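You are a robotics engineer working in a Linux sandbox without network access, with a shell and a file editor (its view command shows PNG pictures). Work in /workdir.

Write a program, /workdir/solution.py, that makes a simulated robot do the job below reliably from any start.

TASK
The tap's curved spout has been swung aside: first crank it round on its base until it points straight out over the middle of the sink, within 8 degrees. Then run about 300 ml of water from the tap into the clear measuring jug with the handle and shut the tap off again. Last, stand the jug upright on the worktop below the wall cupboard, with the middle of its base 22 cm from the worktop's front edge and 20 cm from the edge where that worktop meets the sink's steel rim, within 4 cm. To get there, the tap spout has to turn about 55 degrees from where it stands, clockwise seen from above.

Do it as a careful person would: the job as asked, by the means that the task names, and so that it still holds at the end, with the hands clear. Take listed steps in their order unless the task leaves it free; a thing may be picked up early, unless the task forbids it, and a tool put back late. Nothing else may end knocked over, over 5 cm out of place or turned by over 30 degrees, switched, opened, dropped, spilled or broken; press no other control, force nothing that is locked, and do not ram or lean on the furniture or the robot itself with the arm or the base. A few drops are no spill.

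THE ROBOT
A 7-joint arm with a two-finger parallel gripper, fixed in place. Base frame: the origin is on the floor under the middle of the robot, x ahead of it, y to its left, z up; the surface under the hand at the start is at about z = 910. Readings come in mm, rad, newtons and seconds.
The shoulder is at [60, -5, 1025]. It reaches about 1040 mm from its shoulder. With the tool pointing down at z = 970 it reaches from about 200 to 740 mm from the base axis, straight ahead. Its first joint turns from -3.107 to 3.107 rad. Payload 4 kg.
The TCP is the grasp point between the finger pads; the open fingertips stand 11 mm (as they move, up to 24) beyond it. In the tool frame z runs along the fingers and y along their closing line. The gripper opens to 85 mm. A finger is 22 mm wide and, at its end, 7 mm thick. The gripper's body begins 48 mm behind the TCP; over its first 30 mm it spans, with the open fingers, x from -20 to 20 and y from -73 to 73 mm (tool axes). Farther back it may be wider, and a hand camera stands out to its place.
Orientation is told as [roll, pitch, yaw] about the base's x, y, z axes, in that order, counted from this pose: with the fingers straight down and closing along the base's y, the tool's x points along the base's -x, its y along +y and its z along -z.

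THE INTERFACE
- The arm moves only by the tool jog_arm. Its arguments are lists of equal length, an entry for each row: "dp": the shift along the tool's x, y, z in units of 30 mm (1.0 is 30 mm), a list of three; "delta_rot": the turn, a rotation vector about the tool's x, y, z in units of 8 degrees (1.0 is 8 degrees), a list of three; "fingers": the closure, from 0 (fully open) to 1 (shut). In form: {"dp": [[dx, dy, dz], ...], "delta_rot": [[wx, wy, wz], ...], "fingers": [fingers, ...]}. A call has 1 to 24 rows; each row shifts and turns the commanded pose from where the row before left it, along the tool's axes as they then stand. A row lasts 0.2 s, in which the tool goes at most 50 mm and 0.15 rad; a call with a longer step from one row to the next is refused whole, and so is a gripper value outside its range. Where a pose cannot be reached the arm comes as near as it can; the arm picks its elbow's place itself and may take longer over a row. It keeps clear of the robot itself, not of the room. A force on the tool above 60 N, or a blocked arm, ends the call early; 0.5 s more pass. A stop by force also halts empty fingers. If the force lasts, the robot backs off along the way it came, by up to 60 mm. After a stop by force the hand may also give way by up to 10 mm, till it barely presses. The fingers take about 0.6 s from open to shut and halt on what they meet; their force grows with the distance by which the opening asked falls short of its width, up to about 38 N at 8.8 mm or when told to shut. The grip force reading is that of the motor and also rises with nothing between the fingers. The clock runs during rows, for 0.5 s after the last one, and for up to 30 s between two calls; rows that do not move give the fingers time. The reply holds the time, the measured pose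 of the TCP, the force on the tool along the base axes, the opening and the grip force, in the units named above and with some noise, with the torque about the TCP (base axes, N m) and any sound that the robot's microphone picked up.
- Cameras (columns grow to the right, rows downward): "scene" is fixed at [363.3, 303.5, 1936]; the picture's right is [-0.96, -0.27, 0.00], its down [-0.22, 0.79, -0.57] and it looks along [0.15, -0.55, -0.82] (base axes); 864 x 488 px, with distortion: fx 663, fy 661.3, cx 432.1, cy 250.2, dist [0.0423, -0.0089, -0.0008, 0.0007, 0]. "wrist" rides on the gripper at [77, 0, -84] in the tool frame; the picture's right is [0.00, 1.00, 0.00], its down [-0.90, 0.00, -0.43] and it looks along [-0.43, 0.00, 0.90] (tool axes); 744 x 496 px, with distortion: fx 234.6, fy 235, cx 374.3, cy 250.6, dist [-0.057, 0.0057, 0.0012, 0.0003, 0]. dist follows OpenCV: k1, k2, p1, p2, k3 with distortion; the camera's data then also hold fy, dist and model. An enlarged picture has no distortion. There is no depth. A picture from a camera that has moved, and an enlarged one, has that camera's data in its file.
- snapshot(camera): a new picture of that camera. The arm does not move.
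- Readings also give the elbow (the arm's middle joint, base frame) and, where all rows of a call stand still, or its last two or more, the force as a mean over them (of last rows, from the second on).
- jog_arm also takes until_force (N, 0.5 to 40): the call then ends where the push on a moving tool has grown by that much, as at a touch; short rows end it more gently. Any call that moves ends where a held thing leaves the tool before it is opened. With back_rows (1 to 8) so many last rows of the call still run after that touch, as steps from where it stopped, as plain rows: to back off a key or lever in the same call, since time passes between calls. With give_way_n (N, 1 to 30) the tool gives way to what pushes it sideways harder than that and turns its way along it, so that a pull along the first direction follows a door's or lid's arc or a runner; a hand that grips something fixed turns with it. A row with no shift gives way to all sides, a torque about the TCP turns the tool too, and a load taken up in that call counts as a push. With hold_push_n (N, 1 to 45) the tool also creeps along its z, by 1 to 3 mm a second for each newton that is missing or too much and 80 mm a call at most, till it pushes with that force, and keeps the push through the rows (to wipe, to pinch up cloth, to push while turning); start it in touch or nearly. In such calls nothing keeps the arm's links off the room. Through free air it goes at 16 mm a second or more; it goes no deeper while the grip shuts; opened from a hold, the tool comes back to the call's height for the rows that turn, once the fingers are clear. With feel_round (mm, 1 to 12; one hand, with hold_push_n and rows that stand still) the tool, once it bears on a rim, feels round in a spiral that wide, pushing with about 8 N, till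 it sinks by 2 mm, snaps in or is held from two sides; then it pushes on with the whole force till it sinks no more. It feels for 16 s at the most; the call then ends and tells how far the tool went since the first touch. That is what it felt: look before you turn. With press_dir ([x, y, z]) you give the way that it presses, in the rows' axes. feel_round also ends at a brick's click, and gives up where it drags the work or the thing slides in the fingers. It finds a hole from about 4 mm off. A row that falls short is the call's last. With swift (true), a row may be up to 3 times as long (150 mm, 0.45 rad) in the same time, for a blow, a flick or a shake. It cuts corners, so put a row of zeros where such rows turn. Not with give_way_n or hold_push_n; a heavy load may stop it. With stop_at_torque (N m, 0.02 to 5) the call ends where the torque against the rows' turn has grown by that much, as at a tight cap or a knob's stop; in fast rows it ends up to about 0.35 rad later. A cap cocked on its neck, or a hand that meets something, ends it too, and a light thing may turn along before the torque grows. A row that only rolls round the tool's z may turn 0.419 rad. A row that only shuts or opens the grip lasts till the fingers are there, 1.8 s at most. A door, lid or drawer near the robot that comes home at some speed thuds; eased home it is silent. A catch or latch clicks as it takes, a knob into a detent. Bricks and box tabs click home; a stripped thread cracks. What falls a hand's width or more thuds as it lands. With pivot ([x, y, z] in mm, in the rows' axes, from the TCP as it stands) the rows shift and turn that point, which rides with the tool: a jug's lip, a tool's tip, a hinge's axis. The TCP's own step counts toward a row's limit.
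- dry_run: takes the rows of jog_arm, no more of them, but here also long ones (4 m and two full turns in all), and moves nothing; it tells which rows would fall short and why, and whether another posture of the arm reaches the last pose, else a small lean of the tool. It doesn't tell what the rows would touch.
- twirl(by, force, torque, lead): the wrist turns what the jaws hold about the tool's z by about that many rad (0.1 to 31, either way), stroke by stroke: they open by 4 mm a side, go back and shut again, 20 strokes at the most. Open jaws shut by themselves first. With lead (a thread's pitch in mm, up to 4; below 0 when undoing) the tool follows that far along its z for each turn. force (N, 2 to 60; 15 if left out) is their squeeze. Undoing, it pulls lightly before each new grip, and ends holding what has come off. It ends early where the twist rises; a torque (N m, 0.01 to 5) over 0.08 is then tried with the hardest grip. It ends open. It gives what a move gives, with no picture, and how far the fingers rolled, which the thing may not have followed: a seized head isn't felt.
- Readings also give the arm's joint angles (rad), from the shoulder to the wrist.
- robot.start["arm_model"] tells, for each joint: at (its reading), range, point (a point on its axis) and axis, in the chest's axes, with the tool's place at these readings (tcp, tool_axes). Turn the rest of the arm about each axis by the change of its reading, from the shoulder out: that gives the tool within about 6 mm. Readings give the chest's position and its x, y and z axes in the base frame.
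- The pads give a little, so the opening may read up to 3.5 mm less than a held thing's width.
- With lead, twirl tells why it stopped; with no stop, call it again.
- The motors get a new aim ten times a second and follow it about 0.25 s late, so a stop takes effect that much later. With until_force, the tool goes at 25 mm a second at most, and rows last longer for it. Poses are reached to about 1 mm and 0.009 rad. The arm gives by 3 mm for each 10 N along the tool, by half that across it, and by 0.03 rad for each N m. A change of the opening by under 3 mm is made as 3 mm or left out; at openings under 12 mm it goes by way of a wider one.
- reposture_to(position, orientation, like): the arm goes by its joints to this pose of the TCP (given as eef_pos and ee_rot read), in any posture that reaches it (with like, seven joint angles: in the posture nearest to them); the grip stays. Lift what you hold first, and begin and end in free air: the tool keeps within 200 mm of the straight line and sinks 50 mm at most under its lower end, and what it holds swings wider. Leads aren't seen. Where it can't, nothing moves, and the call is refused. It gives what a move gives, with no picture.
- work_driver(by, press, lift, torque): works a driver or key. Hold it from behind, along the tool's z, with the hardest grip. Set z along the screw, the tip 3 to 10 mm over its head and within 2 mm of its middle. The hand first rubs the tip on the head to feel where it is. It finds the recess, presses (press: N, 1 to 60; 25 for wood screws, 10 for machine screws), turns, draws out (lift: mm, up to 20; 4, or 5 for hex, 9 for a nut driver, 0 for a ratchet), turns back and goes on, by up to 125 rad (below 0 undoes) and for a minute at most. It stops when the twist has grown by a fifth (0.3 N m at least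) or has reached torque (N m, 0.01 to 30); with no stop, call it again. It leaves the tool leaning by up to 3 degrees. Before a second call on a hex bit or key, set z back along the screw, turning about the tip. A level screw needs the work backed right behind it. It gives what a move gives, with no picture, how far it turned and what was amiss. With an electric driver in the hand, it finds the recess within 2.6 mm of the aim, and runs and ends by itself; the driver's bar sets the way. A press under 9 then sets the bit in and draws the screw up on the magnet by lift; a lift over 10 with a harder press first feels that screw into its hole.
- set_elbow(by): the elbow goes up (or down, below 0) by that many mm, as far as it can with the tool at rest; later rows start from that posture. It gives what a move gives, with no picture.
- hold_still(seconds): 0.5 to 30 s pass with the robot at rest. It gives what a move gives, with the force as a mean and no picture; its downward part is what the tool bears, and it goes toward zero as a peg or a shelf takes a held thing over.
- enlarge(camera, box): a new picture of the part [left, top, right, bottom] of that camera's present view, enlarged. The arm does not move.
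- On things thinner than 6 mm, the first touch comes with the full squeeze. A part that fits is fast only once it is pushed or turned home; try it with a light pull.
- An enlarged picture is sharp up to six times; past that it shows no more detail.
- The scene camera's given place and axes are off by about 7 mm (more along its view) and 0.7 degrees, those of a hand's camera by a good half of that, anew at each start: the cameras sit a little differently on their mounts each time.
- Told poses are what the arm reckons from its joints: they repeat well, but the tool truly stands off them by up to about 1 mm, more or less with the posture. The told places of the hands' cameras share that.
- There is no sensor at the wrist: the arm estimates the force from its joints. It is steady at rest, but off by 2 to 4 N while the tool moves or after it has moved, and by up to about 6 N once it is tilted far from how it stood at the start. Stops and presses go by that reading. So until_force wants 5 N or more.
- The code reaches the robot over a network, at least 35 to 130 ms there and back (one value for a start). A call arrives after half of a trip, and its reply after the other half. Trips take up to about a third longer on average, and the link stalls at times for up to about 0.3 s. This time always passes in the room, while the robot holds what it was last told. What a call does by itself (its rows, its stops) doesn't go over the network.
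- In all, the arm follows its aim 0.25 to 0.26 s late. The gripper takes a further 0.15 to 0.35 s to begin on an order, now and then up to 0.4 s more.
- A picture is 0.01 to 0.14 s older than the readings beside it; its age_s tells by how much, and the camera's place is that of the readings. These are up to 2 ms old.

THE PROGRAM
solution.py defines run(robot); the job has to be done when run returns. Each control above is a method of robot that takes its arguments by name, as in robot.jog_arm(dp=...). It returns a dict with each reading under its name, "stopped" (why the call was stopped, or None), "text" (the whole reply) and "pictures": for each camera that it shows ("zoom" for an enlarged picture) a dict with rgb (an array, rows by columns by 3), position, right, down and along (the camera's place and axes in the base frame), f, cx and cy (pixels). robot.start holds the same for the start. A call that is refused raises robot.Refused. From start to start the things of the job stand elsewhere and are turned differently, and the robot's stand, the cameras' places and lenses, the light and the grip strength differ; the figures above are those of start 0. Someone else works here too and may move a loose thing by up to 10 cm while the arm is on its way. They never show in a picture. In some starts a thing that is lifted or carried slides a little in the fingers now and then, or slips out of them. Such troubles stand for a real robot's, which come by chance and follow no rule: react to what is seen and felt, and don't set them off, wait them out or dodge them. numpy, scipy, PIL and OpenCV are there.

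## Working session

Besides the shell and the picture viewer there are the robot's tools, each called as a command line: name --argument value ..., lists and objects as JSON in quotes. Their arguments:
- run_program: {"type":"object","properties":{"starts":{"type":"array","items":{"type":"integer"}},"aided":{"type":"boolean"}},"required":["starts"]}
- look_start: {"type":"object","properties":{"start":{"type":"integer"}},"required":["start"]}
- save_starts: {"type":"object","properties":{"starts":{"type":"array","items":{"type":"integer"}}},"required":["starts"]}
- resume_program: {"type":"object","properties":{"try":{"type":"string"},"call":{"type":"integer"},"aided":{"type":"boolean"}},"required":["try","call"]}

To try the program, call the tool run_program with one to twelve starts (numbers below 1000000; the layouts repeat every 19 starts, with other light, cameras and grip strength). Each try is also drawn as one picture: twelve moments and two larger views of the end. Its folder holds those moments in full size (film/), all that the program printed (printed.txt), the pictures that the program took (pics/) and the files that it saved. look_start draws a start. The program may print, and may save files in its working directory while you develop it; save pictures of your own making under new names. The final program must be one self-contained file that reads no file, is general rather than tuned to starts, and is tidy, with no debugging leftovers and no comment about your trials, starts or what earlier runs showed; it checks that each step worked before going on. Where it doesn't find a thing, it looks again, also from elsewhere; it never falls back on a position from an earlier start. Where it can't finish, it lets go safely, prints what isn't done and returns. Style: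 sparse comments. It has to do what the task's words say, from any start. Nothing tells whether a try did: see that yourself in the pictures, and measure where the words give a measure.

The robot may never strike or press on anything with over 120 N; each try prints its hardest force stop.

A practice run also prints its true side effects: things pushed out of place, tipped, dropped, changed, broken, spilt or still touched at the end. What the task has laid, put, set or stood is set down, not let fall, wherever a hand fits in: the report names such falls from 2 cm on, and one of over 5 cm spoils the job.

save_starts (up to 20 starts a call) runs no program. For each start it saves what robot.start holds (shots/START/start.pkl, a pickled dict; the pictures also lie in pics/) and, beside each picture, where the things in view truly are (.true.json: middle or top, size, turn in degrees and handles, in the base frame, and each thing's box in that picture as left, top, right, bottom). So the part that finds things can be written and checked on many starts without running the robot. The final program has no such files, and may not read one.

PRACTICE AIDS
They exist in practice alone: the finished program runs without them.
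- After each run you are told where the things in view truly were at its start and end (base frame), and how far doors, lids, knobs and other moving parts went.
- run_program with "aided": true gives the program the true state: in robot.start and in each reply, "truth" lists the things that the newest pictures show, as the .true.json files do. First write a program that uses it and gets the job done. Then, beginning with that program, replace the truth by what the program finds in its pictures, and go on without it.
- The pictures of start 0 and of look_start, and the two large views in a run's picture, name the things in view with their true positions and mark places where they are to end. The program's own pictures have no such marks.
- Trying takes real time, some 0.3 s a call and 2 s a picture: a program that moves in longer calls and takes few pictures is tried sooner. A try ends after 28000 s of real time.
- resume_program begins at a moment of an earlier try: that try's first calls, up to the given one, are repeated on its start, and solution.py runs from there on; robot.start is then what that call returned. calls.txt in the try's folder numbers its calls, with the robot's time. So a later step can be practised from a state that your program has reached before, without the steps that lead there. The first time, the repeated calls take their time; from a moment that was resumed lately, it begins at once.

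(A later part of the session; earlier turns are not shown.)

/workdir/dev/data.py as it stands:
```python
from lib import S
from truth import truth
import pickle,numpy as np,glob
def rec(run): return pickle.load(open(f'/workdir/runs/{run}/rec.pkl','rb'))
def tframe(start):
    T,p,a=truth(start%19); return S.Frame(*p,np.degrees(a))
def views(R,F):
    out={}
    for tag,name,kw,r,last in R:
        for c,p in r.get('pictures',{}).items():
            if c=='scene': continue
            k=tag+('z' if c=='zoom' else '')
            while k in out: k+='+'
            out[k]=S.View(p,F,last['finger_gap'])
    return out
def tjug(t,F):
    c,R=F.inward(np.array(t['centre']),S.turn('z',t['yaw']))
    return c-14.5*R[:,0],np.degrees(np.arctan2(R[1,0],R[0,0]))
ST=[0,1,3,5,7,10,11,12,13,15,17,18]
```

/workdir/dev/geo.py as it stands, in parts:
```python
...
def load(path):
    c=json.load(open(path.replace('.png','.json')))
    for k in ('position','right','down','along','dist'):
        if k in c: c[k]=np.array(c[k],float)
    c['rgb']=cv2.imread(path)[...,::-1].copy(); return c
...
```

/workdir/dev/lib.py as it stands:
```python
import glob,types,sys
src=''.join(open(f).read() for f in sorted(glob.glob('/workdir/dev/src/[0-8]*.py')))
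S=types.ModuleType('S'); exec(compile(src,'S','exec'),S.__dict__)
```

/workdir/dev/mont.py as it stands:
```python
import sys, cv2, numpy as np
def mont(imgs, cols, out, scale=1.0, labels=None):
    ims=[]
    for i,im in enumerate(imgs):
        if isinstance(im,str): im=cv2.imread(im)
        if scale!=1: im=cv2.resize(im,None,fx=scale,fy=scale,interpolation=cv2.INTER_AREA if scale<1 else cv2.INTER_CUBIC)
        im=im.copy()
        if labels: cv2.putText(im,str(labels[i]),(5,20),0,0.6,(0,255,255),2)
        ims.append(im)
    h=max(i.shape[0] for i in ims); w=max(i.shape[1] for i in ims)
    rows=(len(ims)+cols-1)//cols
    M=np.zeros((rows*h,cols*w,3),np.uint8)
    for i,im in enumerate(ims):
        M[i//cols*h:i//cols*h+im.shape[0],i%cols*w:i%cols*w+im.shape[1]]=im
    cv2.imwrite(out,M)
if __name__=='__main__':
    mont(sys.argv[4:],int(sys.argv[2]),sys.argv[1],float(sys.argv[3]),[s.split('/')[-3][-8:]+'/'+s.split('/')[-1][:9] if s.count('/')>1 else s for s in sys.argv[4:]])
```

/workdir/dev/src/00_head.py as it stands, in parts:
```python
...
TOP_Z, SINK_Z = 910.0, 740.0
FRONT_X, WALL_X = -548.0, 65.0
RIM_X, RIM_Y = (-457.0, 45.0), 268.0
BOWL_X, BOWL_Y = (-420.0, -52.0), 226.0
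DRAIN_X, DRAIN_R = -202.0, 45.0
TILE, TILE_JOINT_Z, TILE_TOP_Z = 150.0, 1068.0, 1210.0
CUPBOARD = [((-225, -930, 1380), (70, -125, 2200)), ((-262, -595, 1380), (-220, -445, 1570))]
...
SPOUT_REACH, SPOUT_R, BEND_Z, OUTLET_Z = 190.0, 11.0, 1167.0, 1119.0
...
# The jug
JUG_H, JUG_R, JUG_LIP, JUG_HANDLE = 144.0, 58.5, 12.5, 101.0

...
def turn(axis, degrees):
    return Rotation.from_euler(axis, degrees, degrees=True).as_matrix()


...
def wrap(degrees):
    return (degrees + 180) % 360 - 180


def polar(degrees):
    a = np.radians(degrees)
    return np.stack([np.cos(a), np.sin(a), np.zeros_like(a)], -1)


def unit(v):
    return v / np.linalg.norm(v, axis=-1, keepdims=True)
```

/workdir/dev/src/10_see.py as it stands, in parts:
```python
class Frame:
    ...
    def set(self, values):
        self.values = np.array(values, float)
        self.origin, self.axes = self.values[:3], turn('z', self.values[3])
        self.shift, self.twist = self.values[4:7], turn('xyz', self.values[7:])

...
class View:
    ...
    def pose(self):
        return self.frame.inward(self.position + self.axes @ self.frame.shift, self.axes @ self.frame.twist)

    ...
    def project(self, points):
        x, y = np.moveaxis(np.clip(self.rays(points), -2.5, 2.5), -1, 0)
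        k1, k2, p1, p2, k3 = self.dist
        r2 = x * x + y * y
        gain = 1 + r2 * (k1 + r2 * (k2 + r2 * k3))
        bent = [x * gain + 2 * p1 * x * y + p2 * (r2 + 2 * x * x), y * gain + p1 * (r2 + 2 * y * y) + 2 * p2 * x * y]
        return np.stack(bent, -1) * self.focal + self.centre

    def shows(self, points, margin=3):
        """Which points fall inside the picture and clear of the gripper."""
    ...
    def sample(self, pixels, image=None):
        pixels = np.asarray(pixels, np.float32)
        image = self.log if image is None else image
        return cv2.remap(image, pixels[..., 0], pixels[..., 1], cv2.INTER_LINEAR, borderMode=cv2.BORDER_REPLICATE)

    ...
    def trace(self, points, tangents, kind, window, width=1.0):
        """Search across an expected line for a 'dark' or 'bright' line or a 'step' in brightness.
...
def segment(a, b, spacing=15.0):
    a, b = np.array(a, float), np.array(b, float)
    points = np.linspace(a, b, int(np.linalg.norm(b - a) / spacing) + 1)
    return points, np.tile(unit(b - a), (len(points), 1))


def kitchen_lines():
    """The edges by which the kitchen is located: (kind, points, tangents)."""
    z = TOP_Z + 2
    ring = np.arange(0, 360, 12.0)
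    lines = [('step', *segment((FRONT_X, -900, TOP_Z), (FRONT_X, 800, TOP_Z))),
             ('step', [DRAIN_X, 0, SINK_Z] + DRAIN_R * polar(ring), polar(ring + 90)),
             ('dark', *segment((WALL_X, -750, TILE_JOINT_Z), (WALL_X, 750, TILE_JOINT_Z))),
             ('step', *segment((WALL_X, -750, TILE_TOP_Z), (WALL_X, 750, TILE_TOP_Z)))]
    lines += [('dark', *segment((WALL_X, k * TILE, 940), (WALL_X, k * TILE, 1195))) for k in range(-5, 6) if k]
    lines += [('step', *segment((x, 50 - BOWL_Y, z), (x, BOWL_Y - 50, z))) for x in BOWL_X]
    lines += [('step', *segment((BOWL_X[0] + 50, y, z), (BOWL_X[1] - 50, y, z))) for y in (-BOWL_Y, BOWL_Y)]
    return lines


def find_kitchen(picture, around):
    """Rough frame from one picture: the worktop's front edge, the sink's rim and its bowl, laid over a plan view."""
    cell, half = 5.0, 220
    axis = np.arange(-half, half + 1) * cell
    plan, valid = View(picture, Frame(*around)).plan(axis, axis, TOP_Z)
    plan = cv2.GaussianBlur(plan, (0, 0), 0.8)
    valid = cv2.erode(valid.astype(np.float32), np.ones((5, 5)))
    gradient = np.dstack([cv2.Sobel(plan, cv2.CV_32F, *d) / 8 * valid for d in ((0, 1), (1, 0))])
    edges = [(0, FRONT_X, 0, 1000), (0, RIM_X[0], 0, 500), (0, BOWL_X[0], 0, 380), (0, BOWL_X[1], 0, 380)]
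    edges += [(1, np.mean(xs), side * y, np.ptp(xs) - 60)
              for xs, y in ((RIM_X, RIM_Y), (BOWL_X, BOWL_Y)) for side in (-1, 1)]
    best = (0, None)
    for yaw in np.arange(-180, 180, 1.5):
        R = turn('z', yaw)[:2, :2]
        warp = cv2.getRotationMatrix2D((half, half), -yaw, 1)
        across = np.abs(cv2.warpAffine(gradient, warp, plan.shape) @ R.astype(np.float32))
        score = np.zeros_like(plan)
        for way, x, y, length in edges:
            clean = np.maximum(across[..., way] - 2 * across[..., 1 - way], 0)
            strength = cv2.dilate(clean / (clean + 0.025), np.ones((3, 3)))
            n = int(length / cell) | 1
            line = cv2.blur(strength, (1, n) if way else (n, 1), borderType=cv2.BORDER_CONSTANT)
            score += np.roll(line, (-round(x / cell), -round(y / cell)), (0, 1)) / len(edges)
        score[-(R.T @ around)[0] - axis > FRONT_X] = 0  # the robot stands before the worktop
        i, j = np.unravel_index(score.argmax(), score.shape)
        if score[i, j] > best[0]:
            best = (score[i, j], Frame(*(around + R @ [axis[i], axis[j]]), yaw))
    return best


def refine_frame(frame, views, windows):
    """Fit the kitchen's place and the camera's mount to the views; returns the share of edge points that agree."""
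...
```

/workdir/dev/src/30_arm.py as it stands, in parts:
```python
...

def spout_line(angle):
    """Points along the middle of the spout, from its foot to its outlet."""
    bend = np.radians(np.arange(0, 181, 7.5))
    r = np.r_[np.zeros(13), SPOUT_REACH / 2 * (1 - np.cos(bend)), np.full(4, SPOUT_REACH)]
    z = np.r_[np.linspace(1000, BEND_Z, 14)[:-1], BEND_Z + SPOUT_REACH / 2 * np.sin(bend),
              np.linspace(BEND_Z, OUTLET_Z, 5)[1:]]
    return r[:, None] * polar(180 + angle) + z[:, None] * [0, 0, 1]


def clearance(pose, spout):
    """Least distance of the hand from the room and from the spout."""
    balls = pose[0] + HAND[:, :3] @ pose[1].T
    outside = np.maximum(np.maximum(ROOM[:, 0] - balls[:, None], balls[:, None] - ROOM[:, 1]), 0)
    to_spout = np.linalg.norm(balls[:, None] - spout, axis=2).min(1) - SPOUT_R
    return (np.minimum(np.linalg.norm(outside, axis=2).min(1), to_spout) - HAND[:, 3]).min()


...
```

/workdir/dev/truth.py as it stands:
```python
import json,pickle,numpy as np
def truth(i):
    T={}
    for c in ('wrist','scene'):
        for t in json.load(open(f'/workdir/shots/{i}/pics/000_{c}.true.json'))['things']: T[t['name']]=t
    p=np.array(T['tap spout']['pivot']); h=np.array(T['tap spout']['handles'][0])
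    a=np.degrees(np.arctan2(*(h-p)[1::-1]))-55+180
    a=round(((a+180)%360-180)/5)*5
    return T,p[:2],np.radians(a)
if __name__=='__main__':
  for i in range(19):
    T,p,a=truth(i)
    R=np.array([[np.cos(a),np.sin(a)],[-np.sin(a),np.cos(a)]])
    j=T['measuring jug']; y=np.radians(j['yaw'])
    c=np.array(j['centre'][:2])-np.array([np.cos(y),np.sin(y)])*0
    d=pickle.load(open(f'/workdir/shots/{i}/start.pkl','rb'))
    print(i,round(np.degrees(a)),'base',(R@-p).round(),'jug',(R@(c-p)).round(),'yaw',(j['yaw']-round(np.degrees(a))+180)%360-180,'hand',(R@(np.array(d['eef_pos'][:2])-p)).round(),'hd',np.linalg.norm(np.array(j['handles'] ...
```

```bash
cd /workdir/dev; python3 - <<'E'
import re
h=open('src/00_head.py').read()
h=h.replace("FRONT_X, WALL_X = -548.0, 65.0","FRONT_X, WALL_X = -549.0, 65.5").replace("DRAIN_X, DRAIN_R = -202.0, 45.0","DRAIN_X, DRAIN_R = -203.0, 44.5").replace("150.0, 1068.0, 1210.0","150.0, 1069.0, 1209.0")
open('src/00_head.py','w').write(h)
s=open('src/10_see.py').read()
old=s[s.index("    z = TOP_Z + 2\n"):s.index("def find_kitchen")]
new='''    ring = np.arange(0, 360, 12.0)
    lines = [('step', *segment((FRONT_X, -900, TOP_Z), (FRONT_X, 800, TOP_Z))),
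             ('step', *segment((BOWL_X[1], 50 - BOWL_Y, TOP_Z - 2), (BOWL_X[1], BOWL_Y - 50, TOP_Z - 2))),
             ('step', [DRAIN_X, 0, SINK_Z] + DRAIN_R * polar(ring), polar(ring + 90)),
             ('dark', *segment((WALL_X, -750, TILE_JOINT_Z), (WALL_X, 750, TILE_JOINT_Z))),
             ('step', *segment((WALL_X, -750, TILE_TOP_Z), (WALL_X, 750, TILE_TOP_Z)))]
    return lines + [('dark', *segment((WALL_X, k * TILE, 940), (WALL_X, k * TILE, 1195))) for k in range(-4, 5) if k]


'''
open('src/10_see.py','w').write(s.replace(old,new))
E
cat > e3.py <<'E'
from data import *
for s in ST:
    F=tframe(s); T=F.values.copy(); R=rec(f'012_start{s}'); V=views(R,F)
    sc,F0=S.find_kitchen(R[0][3]['pictures']['wrist'],np.array(R[0][3]['eef_pos'][:2]))
    o=[]
    for ks in (('start','A','B'),('start','A','B','E'),('start','A','B','E','C','D')):
        F.set(F0.values); S.refine_frame(F,[V['start']],(8,4,2.5))
        q=S.refine_frame(F,[V[k] for k in ks],(8,4,2.5))
        # error of the tap's place in kitchen axes
        e=S.turn('z',-T[3])@(F.values[:3]-T[:3]); o.append('%.2f %s %5.2f'%(q,e.round(1),F.values[3]-T[3]))
    print(s,' | '.join(o),F.values[4:].round(1))
E
python3 e3.py
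```

```text
0 0.98 [-0.8 -1.6  1.4] -0.26 | 0.98 [-1.  -1.4  0.5] -0.09 | 0.94 [-1.3 -0.6  0.6] -0.00 [-0.5  1.  -2.3  0.7  0.  -0.1]
1 0.95 [-1.1 -2.  -2. ] -0.10 | 0.96 [-1.2 -1.9 -1.8] -0.10 | 0.96 [-1.3 -1.5 -1.4] -0.07 [ 5.8  1.3 -0.   0.1 -0.2 -0. ]
3 0.97 [-0.3 -2.6 -0.9] -0.12 | 0.97 [-0.1 -2.6 -1. ] -0.12 | 0.95 [ 0.  -2.1 -1.3] -0.03 [ 2.7  3.  -1.6  0.  -0.   0.2]
5 0.98 [ 2.  -1.5 -1.9]  0.05 | 0.98 [ 1.9 -1.5 -1.9]  0.06 | 0.96 [ 1.5 -2.  -0.9] -0.11 [-1.1  1.   2.4 -0.  -0.2  0.2]
7 0.98 [-1.   0.2  0.9]  0.14 | 0.98 [-1.   0.1  0.6]  0.16 | 0.94 [-1.5 -0.3  2. ]  0.08 [ 0.1  0.3 -4.7 -0.2  0.1  0.5]
10 0.98 [-0.9 -2.5  1. ] -0.12 | 0.98 [-1.  -2.5  1.2] -0.15 | 0.96 [-1.  -2.1  1. ] -0.09 [ 2.1 -2.3 -1.9  0.4  0.2 -0.4]
11 0.97 [0.3 0.7 0. ]  0.23 | 0.98 [ 0.4  0.6 -0.2]  0.24 | 0.96 [0.  0.5 0.8]  0.10 [ 1.2  0.2  3.8  0.1 -0.2  0.1]
12 0.96 [ 0.2 -0.4 -1.3] -0.05 | 0.96 [ 0.2 -0.6 -1.5] -0.06 | 0.94 [ 0.1  0.  -1. ] -0.04 [-1.4 -4.3 -7.7 -0.2 -0.5 -0.3]
13 0.97 [ 0.6 -1.4 -1.4] -0.12 | 0.97 [ 0.9 -2.  -1.9] -0.18 | 0.96 [ 0.5 -1.3 -1.4] -0.09 [-0.2 -0.4  2.  -0.2  0.1 -0.4]
15 0.97 [ 0.8 -1.7 -1.1] -0.07 | 0.98 [ 0.8 -1.7 -1. ] -0.08 | 0.96 [ 0.7 -1.4 -0.7] -0.06 [-2.3  6.4  5.7  0.5  0.2 -0. ]
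17 0.97 [ 0.7 -2.2 -2.3] -0.19 | 0.97 [ 0.8 -2.3 -2.4] -0.20 | 0.96 [ 0.8 -1.8 -2.8] -0.10 [ 4.8 -1.5 -2.2  0.4 -0.2  0.5]
18 0.97 [-0.3 -0.8 -1.7] -0.09 | 0.97 [-0.2 -0.9 -1.7] -0.11 | 0.95 [-0.3 -0.5 -1.7] -0.04 [ 2.  -0.3 -0.  -0.1 -0.1  0.1]
```

```bash
cd /workdir/dev; sed -i 's/segment((WALL_X, k \* TILE, 940), (WALL_X, k \* TILE, 1195))) for k in range(-4, 5) if k\]/segment((WALL_X, y, 940), (WALL_X, y, 1195)))\n                    for y in TILE * np.r_[-4:0, 1:5] - 1]/' src/10_see.py; cat > cal.py <<'E'
from data import *
out={}
for s in ST:
    F=tframe(s); T=F.values.copy(); R=rec(f'012_start{s}'); V=views(R,F)
    q=S.refine_frame(F,[V[k] for k in ('start','A','B','E')],(8,4,2.5)); out[s]=F.values.copy()
    print(s,round(q,2),(S.turn('z',-T[3])@(F.values[:3]-T[:3])).round(1))
pickle.dump(out,open('cal.pkl','wb'))
E
python3 cal.py
cat >> data.py <<'E'
def loaded(s):
    F=tframe(s); T=tframe(s); F.set(pickle.load(open('/workdir/dev/cal.pkl','rb'))[s]); R=rec(f'012_start{s}')
    t=[x for x in R[-1][3]['truth'] if x['name']=='measuring jug'][0]
    return F,views(R,F),tjug(t,F)
E
cat > j1.py <<'E'
from data import *
import cv2
from mont import mont
ims=[]
for s in ST:
    F,V,(c,yaw)=loaded(s); v=V['Dz']
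    u=np.arange(-90,120,0.5); w=np.arange(-80,80,0.5)
    P=np.stack(np.broadcast_arrays(u[None,:],-w[:,None],0),-1)@S.turn('z',yaw).T+[c[0],c[1],1054.5]
    im=v.sample(v.project(P),v.rgb)[...,::-1].astype(float); im=np.clip(im*130/np.median(im),0,255).astype(np.uint8)
    for a in np.arange(0,360,10):
        p=58.5*S.polar(a); cv2.circle(im,(int(round((p[0]+90)*2)),int(round((p[1]+80)*2))),1,(0,0,255),-1)
    ims.append(im)
mont(ims,4,'/workdir/view/a.png',1,ST)
E
python3 j1.py
```

```text
0 0.98 [-0.8 -1.1  0.2]
1 0.96 [-1.2 -1.  -1.9]
3 0.97 [-0.  -1.8 -1.2]
5 0.98 [ 2.  -1.1 -2.2]
7 0.98 [-0.9  0.7  0.5]
10 0.98 [-0.9 -2.   1. ]
11 0.98 [ 0.6  1.1 -0.5]
12 0.96 [ 0.3 -0.1 -1.8]
13 0.97 [ 1.  -1.4 -2.2]
15 0.98 [ 0.9 -1.1 -1.4]
17 0.98 [ 0.9 -1.9 -2.7]
18 0.97 [-0.1 -0.2 -2. ]
```

View /workdir/view/a.png

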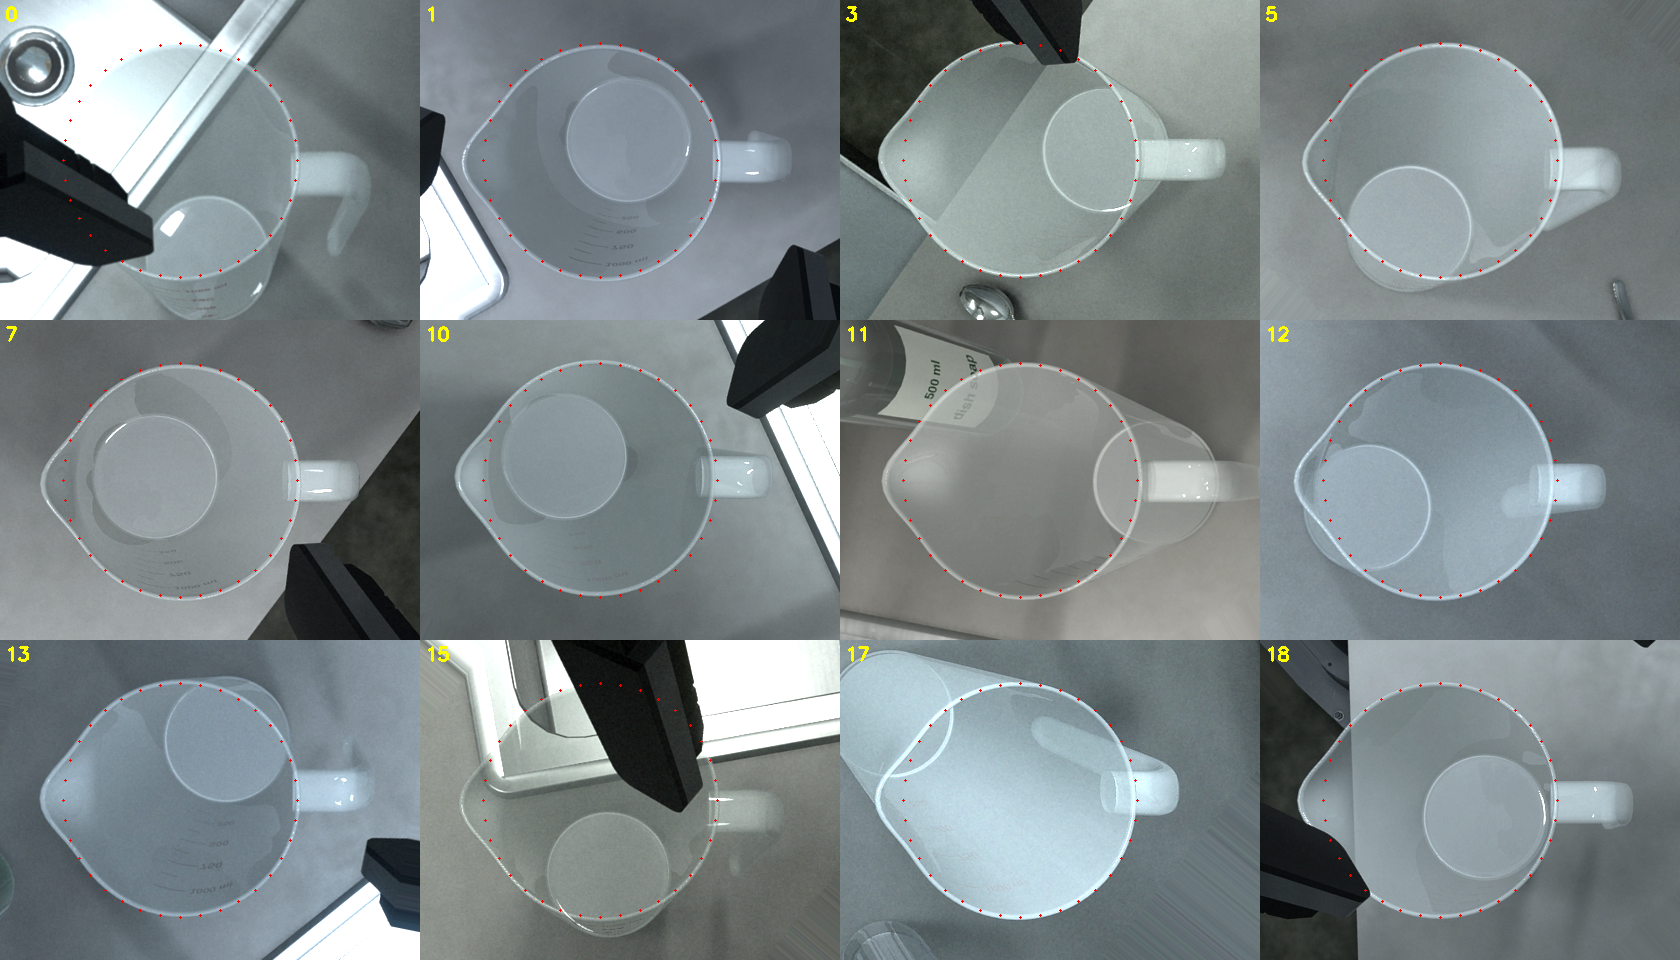

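```bash
cd /workdir/dev; cat > j2.py <<'E'
from data import *
from scipy.optimize import least_squares
th=np.arange(0,360,4.0)
def curves(sh):
    R,H,lip,sig,dip,rf,zf=sh
    g=np.exp(-(S.wrap(th-180)/sig)**2)
    rim=(R+lip*g)[:,None]*S.polar(th)+(H-dip*g)[:,None]*[0,0,1]
    return rim, rf*S.polar(th)+[0,0,zf]
sh=np.array([58.5,144.5,11.5,20,0,47,4.]); D=[]
for s in ST:
    F,V,(c,yaw)=loaded(s); D.append((V,np.array([c[0],c[1],910,yaw])))
x=np.r_[sh,np.zeros(4*len(D))]
def pts(x,k):
    P=D[k][1]+x[7+4*k:11+4*k]
    return [c@S.turn('z',P[3]).T+P[:3] for c in curves(x[:7])]
for win in (3,2,1.5):
    obs=[]
    for k,(V,_) in enumerate(D):
        for key in ('Dz','C','D','A'):
            v=V[key]
            for ci,P in enumerate(pts(x,k)):
                if ci and key!='Dz': continue
                sc=v.focal[0]/np.linalg.norm(P.mean(0)-v.pose()[0])
                T=S.unit(np.roll(P,-1,0)-np.roll(P,1,0))
                px,n,c=v.trace(P,T,'bright',max(2,win*sc),max(0.8,0.7*sc))
                ok=(c>0.012)&v.shows(P,6)
                obs.append((k,v,ci,ok,px[ok],n[ok],sc))
    def miss(x):
        return [((v.project(pts(x,k)[ci][ok])-px)*n).sum(1)/sc for k,v,ci,ok,px,n,sc in obs]
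    def res(x):
        m=np.concatenate(miss(x)); return np.r_[np.sign(m)*np.sqrt(np.log1p((m/0.4)**2)),x[7:]/np.tile([2,2,1,2],len(D))]
    x=least_squares(res,x,max_nfev=12).x; print(x[:7].round(2))
print(x[7:].reshape(-1,4).round(1))
m=miss(x); A=np.full((len(obs),len(th)),np.nan)
for i,o in enumerate(obs):
    if o[2]==0 and o[6]>1.5: A[i,o[3]]=m[i]
print(np.nanmedian(A,0).round(1))
E
python3 j2.py 2>&1 | grep -v Warn
```

```text
[ 5.8590e+01  1.4341e+02  1.1570e+01  1.7590e+01 -2.0000e-02  4.7220e+01
  2.3800e+00]
[ 5.8600e+01  1.4336e+02  1.1580e+01  1.7520e+01 -7.0000e-02  4.7220e+01
  2.4900e+00]
[ 5.8600e+01  1.4335e+02  1.1580e+01  1.7530e+01 -9.0000e-02  4.7160e+01
  2.6800e+00]
[[-0.2 -0.1  0.3 -0.5]
 [-1.6 -0.3 -0.2 -0.5]
 [-0.7  0.4  0.6 -0.5]
 [-0.3 -2.2  0.1  0.4]
 [-1.4  0.2  0.3  0.5]
 [-1.8 -0.9 -0.2 -0.5]
 [-0.3  0.3 -0.3  0.2]
 [-1.3  1.   0.  -0.2]
 [-0.6 -0.1 -0.3  0.1]
 [ 0.4 -0.5 -0.4 -0.1]
 [-0.7 -0.7  0.2 -0.6]
 [-0.9  0.2  0.  -0.1]]
[-0.2 -0.2 -0.1 -0.  -0.  -0.  -0.   0.1  0.   0.1  0.   0.1  0.   0.
 -0.   0.1 -0.1 -0.1 -0.  -0.1 -0.1 -0.  -0.1 -0.  -0.  -0.  -0.1 -0.1
 -0.1 -0.1 -0.1 -0.1 -0.1 -0.1 -0.   0.  -0.  -0.1 -0.  -0.  -0.  -0.
  0.   0.1  0.3  0.3  0.3  0.3  0.2  0.   0.1  0.1  0.2  0.2  0.2  0.2
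  0.2  0.2  0.2  0.2  0.2  0.2  0.2  0.2  0.1  0.1  0.1  0.2  0.1  0.1
  0.1  0.1  0.1  0.1  0.1  0.1  0.1  0.1  0.1  0.1  0.1  0.1  0.   0.
 -0.   0.   0.  -0.  -0.  -0.1]
```

```bash
cd /workdir/dev; python3 - <<'E'
h=open('src/00_head.py').read()
h=h.replace("JUG_H, JUG_R, JUG_LIP, JUG_HANDLE = 144.0, 58.5, 12.5, 101.0","JUG_H, JUG_R, JUG_LIP, JUG_HANDLE = 144.0, 58.6, 11.6, 101.0\nFLOOR_H, FLOOR_R = 3.0, 47.2")
open('src/00_head.py','w').write(h)
E
cat > src/20_jug.py <<'E'


def jug_curves():
    """The rim and the floor's edge in the jug's frame (origin under its base, x towards the handle)."""
    angles = np.arange(0, 360, 4.0)
    lip = JUG_LIP * np.exp(-((angles - 180) / 17.5) ** 2)
    rim = (JUG_R + lip)[:, None] * polar(angles) + [0, 0, JUG_H]
    floor = FLOOR_R * polar(angles[::2]) + [0, 0, FLOOR_H]
    return [(c, unit(np.roll(c, -1, 0) - np.roll(c, 1, 0))) for c in (rim, floor)]


def placed(points, pose):
    return points @ pose[1].T + pose[0]


def heading(pose):
    return np.degrees(np.arctan2(pose[1][1, 0], pose[1][0, 0]))


def line_strength(view, points, normals, spread):
    """From 0 to 1: how clearly a thin bright line passes through the points."""
    middle, left, right = (view.sample(view.project(points + k * spread * normals)) for k in (0, -1, 1))
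    rise = np.maximum(middle - np.maximum(left, right), 0)
    return rise / (rise + 0.03)


def find_jug(view, xs, ys, z):
    """Search for the jug upright on the level z within the ranges xs and ys. Returns (agreement, pose)."""
    cell, reach = 1.5, 45
    axes = [np.arange(low - reach * cell, high + reach * cell, cell) for low, high in (xs, ys)]
    plan, valid = view.plan(*axes, z + JUG_H)
    plan = cv2.GaussianBlur(plan, (0, 0), 0.7)
    votes = np.zeros_like(plan)
    for nx, ny, _ in polar(np.arange(0, 180, 5.0)):
        left, right = (cv2.warpAffine(plan, np.float32([[1, 0, k * ny], [0, 1, k * nx]]), plan.shape[::-1])
                       for k in (-2.5, 2.5))
        rise = np.maximum(plan - np.maximum(left, right), 0) * valid
        strength = cv2.GaussianBlur(rise / (rise + 0.03), (0, 0), 0.8)
        for r in (JUG_R / cell, -JUG_R / cell):
            votes += np.roll(strength, (round(r * nx), round(r * ny)), (0, 1))
    votes = votes[reach:-reach, reach:-reach]
    best = (0.0, None)
    for _ in range(3):
        i, j = np.unravel_index(votes.argmax(), votes.shape)
        votes[max(i - 6, 0):i + 7, max(j - 6, 0):j + 7] = 0
        place = np.array([axes[0][i + reach], axes[1][j + reach], z])
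        found = fit_jug([view], (place, turn('z', jug_heading(view, place))))
        best = max(best, found, key=lambda f: f[0])
    return best


def jug_heading(view, place):
    """The handle's direction, from the pointed lip and the pale top of the handle."""
    rim, tangents = (c[39:52] for c in jug_curves()[0])
    handle = np.array([[(r, y, JUG_H - 10) for r in range(68, 92, 4)] for y in (-16, -5, 5, 16)], float)
    yaws, scores = np.arange(0, 360, 2.0), []
    for yaw in yaws:
        pose = place, turn('z', yaw)
        normals = np.cross(tangents, [0, 0, 1]) @ pose[1].T
        points = placed(rim, pose) + np.array([-1.5, 0, 1.5])[:, None, None] * normals
        lip = (line_strength(view, points, normals, 3.5) * view.shows(points)).mean(1).max()
        points = placed(handle, pose)
        shade = view.sample(view.project(points))
        rise = np.maximum(np.minimum(shade[1] - shade[0], shade[2] - shade[3]), 0) * view.shows(points).all(0)
        scores.append(lip + 0.7 * np.mean(rise / (rise + 0.05)))
    return yaws[np.argmax(scores)]


def fit_jug(views, pose, windows=(5.0, 2.5), upright=True):
    """Fit the jug's rim and floor to the views (windows in mm). Returns the share of the rim that agrees, and the pose."""
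    free = [0, 1, 5] if upright else [0, 1, 2, 3, 4, 5]

    def moved(change):
        full = np.zeros(6)
        full[free] = change
        return pose[0] + full[:3], turn('xyz', full[3:]) @ pose[1]

    for window in windows:
        found, in_view = [], 0
        for view in views:
            for is_floor, (curve, tangents) in enumerate(jug_curves()):
                points = placed(curve, pose)
                scale = view.focal[0] / np.linalg.norm(points.mean(0) - view.pose()[0])
                pixels, normals, contrast = view.trace(points, tangents @ pose[1].T, 'bright',
                                                       max(1.5, window * scale), max(0.8, 0.7 * scale))
                seen = view.shows(points, 5)
                good = seen & (contrast > 0.01)
                found.append((view, curve[good], pixels[good], normals[good] / scale))
                in_view += 0 if is_floor else seen.sum()

        def misses(change):
            return [((view.project(placed(curve, moved(change))) - pixels) * normals).sum(1)
                    for view, curve, pixels, normals in found]

        def residuals(change):
            miss = np.concatenate(misses(change))
            return np.r_[np.sign(miss) * np.sqrt(np.log1p((miss / (0.2 * window)) ** 2)), change / 10]

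        change = least_squares(residuals, np.zeros(len(free)), max_nfev=20).x
        agreeing = sum(np.sum(np.abs(miss) < 0.8) for miss in misses(change)[::2])
        pose = moved(change)
    return agreeing / max(in_view, 60 * len(views)), pose
E
cat > e4.py <<'E'
from data import *
import time
for s in ST:
    F,V,(c,yaw)=loaded(s); o=[]
    for k in ('A','B','C','D','Dz'):
        t=time.time(); q,P=S.find_jug(V[k],(-540,-100),(-780,-290),910)
        o.append('%s %.2f %4.0f %4.0f %4.0f'%(k,q,*(P[0]-c)[:2],S.wrap(S.heading(P)-yaw)) if P else k+' none')
    print('%2d'%s,' | '.join(o),round(time.time()-t,1))
E
python3 e4.py
```

```text
 0 A 0.98    0    0   -0 | B 0.90   -2    4   -2 | C 1.00   -1    0   -1 | D 0.57   -0   -0   64 | Dz 0.57   -0   -0   65 0.6
 1 A 1.00   -1    1   -1 | B 0.89   -1    2   -2 | C 1.00   -1   -0   -0 | D 0.99   -1   -0    1 | Dz 1.00   -2   -0   -1 0.4
 3 A 0.90   -1    0   -1 | B 0.79   -1    3   -1 | C 1.00   -1    0   -0 | D 1.00   -0    1   -1 | Dz 1.00   -1    0   -1 0.4
 5 A 0.85    1   -0    0 | B 0.68    2    0    1 | C 1.00    0   -1    0 | D 1.00   -0   -2    0 | Dz 1.00   -1   -2    0 0.4
 7 A 0.99    0    0    1 | B 1.00    1    0    1 | C 0.99   -0    1    1 | D 1.00   -1    0    0 | Dz 1.00   -2    0    1 0.4
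10 A 1.00   -2    0   -0 | B 0.92   -2    1   -3 | C 1.00   -2   -0   -0 | D 1.00   -1   -1   -1 | Dz 1.00   -2   -1   -1 0.5
11 A 0.97    1    2    0 | B 0.83    2    3   -1 | C 1.00   -0    1   -0 | D 1.00   -1    0   -0 | Dz 1.00   -1    0    0 0.4
12 A 0.88   -1    2    0 | B 0.78   -0    3   -0 | C 1.00   -1    1   -0 | D 0.99   -2    1   -1 | Dz 1.00   -2    1   -0 0.4
13 A 1.00   -1    1   -0 | B 0.92   -1    3    4 | C 1.00   -0    1    0 | D 0.93   -1   -0   -1 | Dz 1.00   -1   -0    0 0.6
15 A 0.99    1    1    0 | B 0.79    1    2   -0 | C 1.00    0   -0   -0 | D 0.88    0   -1   -0 | Dz 0.88    0   -1    0 0.4
17 A 0.20  123  136 -101 | B 0.78   -1    2   -1 | C 1.00   -1   -0   -1 | D 1.00   -1   -0   -1 | Dz 0.96   -1   -1   -1 0.5
18 A 0.99   -1    1   -0 | B 0.92   -0    2    1 | C 1.00   -1    1   -0 | D 0.96   -0    0    5 | Dz 1.00   -1    0    0 0.4
```

```bash
cd /workdir/dev; cat > src/15_spout.py <<'E'


def spout_line(angle):
    """Points along the middle of the spout, from its foot to its outlet."""
    bend = np.radians(np.arange(0, 181, 4.0))
    r = np.r_[np.zeros(13), SPOUT_REACH / 2 * (1 - np.cos(bend)), np.full(8, SPOUT_REACH)]
    z = np.r_[np.linspace(1000, BEND_Z, 14)[:-1], BEND_Z + SPOUT_REACH / 2 * np.sin(bend),
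              np.linspace(BEND_Z, OUTLET_Z, 9)[1:]]
    return r[:, None] * polar(180 + angle) + z[:, None] * [0, 0, 1]


def spout_angle(views):
    """The angle at which the outline of the spout's free half fits the views best, and how far it stands out."""
    angles, scores = np.arange(-90, 90.1, 0.5), []
    for angle in angles:
        line = spout_line(angle)
        points, tangents = line[-30:], unit(np.gradient(line, axis=0))[-30:]
        score = 0
        for view in views:
            rays = points - view.pose()[0]
            across = unit(np.cross(tangents, rays))
            pixel = np.linalg.norm(rays, axis=1, keepdims=True) / view.focal[0]
            offsets = np.array([side * (SPOUT_R + k * pixel) for side in (-1, 1) for k in (-1.2, 1.2, 3.6)])
            inner, outer, beyond = np.swapaxes(view.sample(view.project(points + offsets * across)).reshape(2, 3, -1), 0, 1)
            edge = np.maximum(np.abs(inner - outer) - np.abs(outer - beyond), 0)
            score += np.sum(np.sqrt(np.prod(edge / (edge + 0.05), axis=0)) * view.shows(points))
        scores.append(score)
    scores = gaussian_filter1d(scores, 1.0)
    best = angles[scores.argmax()]
    return best, scores.max() / (scores[np.abs(angles - best) > 8].max() + 1e-6)
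E
python3 - <<'E'
s=open('/workdir/dev/src/30_arm.py').read()
a=s.index("def spout_line"); b=s.index("def clearance")
open('/workdir/dev/src/30_arm.py','w').write(s[:a]+s[b:])
E
cat > e5.py <<'E'
from data import *
import time
for s in ST:
    F,V,(c,yaw)=loaded(s); o=[]
    for ks in (['A'],['B'],['Bz'],['C'],['A','B','C'],['A','Bz','C']):
        t=time.time(); a,q=S.spout_angle([V[k] for k in ks]); o.append('%s %5.1f %.1f'%(''.join(ks),a,q))
    print('%2d'%s,' | '.join(o),round(time.time()-t,1))
E
python3 e5.py
```

```text
 0 A  50.0 1.3 | B  57.5 1.1 | Bz  46.5 1.1 | C  55.0 1.5 | ABC  50.0 1.4 | ABzC  49.5 2.0 0.3
 1 A   1.0 1.5 | B  51.5 1.7 | Bz  53.5 1.9 | C  54.5 1.5 | ABC  54.5 1.9 | ABzC  54.5 1.8 0.4
 3 A   0.5 1.5 | B  55.0 1.2 | Bz  52.0 2.2 | C  54.5 1.0 | ABC  55.0 1.6 | ABzC  54.5 1.9 0.3
 5 A  -0.5 1.8 | B  47.5 1.2 | Bz  51.0 3.1 | C  54.5 1.5 | ABC  54.5 1.6 | ABzC  54.0 2.2 0.3
 7 A  -0.5 1.7 | B  56.5 1.1 | Bz  51.0 1.8 | C  55.0 2.1 | ABC  55.0 1.8 | ABzC  55.0 2.5 0.3
10 A   1.0 1.4 | B  53.0 1.7 | Bz  52.5 1.9 | C  55.0 1.5 | ABC  54.5 2.1 | ABzC  54.5 1.6 0.3
11 A   0.5 1.8 | B  55.5 1.2 | Bz  55.0 2.9 | C  55.0 2.3 | ABC  55.0 1.9 | ABzC  55.0 3.4 0.3
12 A  50.5 1.1 | B  54.5 1.1 | Bz  43.0 1.1 | C  55.0 1.5 | ABC  55.0 1.3 | ABzC  55.0 1.5 0.3
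13 A   0.0 1.7 | B  47.0 1.3 | Bz  54.5 2.0 | C  55.0 2.0 | ABC  54.5 1.6 | ABzC  54.5 2.8 0.3
15 A  -1.0 1.2 | B  46.5 1.5 | Bz  53.5 2.1 | C  54.5 1.7 | ABC  54.5 1.3 | ABzC  54.5 2.0 0.3
17 A   0.5 1.7 | B  53.0 1.8 | Bz  52.0 1.6 | C  55.0 1.8 | ABC  55.0 2.0 | ABzC  55.5 2.0 0.4
18 A   0.0 1.7 | B  49.0 1.4 | Bz  52.0 1.6 | C  55.0 1.5 | ABC  55.0 1.5 | ABzC  55.0 1.7 0.3
```

```bash
cd /workdir/dev; cat t5.py | head -60; grep -n "stopped\|until" ../runs/010_start0/printed.txt | head; sed -n 1,40p ../runs/010_start0/calls.txt | cut -c1-150
```

```text
def run(robot):
    A=Arm(robot); A.f=0.55; O=np.array([778,-80,0.])
    A.last=robot.hold_still(seconds=0.5)
    def T(y,t): return tool(y,t,180)
    def snap(*zs):
        r=robot.snapshot(camera='wrist'); print([t['now'] for t in r.get('truth',[]) if 'lever' in t['name']])
        for P,h in zs: zoom(robot,'wrist',r['pictures']['wrist'],P,h)
    def L(a,back=0):
        W=Ry(-a); R=W@Rx(3.5)@T(20,50); piv=O+[0,0,962]
        return piv+W@[0,-65,88]-back*R[:,2],R
    A.go((O+[-290,-90,1020],T(0,40)),(O+[-170,-130,1060],T(20,50)))
    A.go(L(0,60))
    A.go(L(0),step=10)
    A.grip(1)
    A.go(*[L(a) for a in (5,10,15,20)],step=10); snap()
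    A.last=robot.hold_still(seconds=2); print(A.last['time_s'])
    A.go(*[L(a) for a in (15,10,5,0)],step=10); snap()
    for a in (-1,-2,-3,-4,-5):
        A.go(L(a)); snap()
    A.go(L(0))
    A.grip(0.55)
    A.go(L(0,80)); snap()
    J=O+[-180,0,800]
    A.go((O+[-170,-130,1060],T(20,50)),(O+[-330,-60,1000],T(0,45)))
    snap((J,110))
    A.go((O+[-300,-170,960],T(10,45)))
    snap((J,110))
    A.go((O+[-220,-270,950],T(10,45)))
    snap((J,110))
    A.go((O+[-300,-100,1000],T(10,45)),(O+[-250,200,1000],T(-20,45)),(O+[-220,270,950],T(-20,45)))
    snap((J,110))
    A.go((O+[-200,160,950],T(-10,35)),(O+[-200,150,850],T(-10,35)))
    snap((J,110))
1 9.2 s reposture_to
2 9.3 s snapshot
3 11.3 s jog_arm
4 11.4 s snapshot
5 11.5 s enlarge
6 13.2 s jog_arm
7 14.8 s jog_arm
8 16.3 s jog_arm
9 17.9 s jog_arm
10 20.1 s jog_arm
11 22.2 s jog_arm
12 24.4 s jog_arm
13 25.6 s jog_arm
14 25.7 s snapshot
15 27.5 s jog_arm
16 29.1 s jog_arm
17 29.2 s snapshot
18 30.8 s hold_still
19 30.9 s snapshot
20 31.0 s snapshot
21 32.0 s jog_arm
22 32.1 s snapshot
23 36.1 s jog_arm
24 37.5 s jog_arm
25 37.6 s snapshot
26 37.7 s enlarge
27 39.4 s hold_still
28 40.6 s jog_arm
29 40.7 s snapshot
30 40.8 s enlarge
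31 42.4 s hold_still
32 45.6 s jog_arm
33 47.5 s jog_arm
34 48.9 s jog_arm
35 49.0 s snapshot
36 49.1 s snapshot
37 51.6 s jog_arm
38 51.7 s snapshot
39 53.1 s jog_arm
40 54.5 s jog_arm
```

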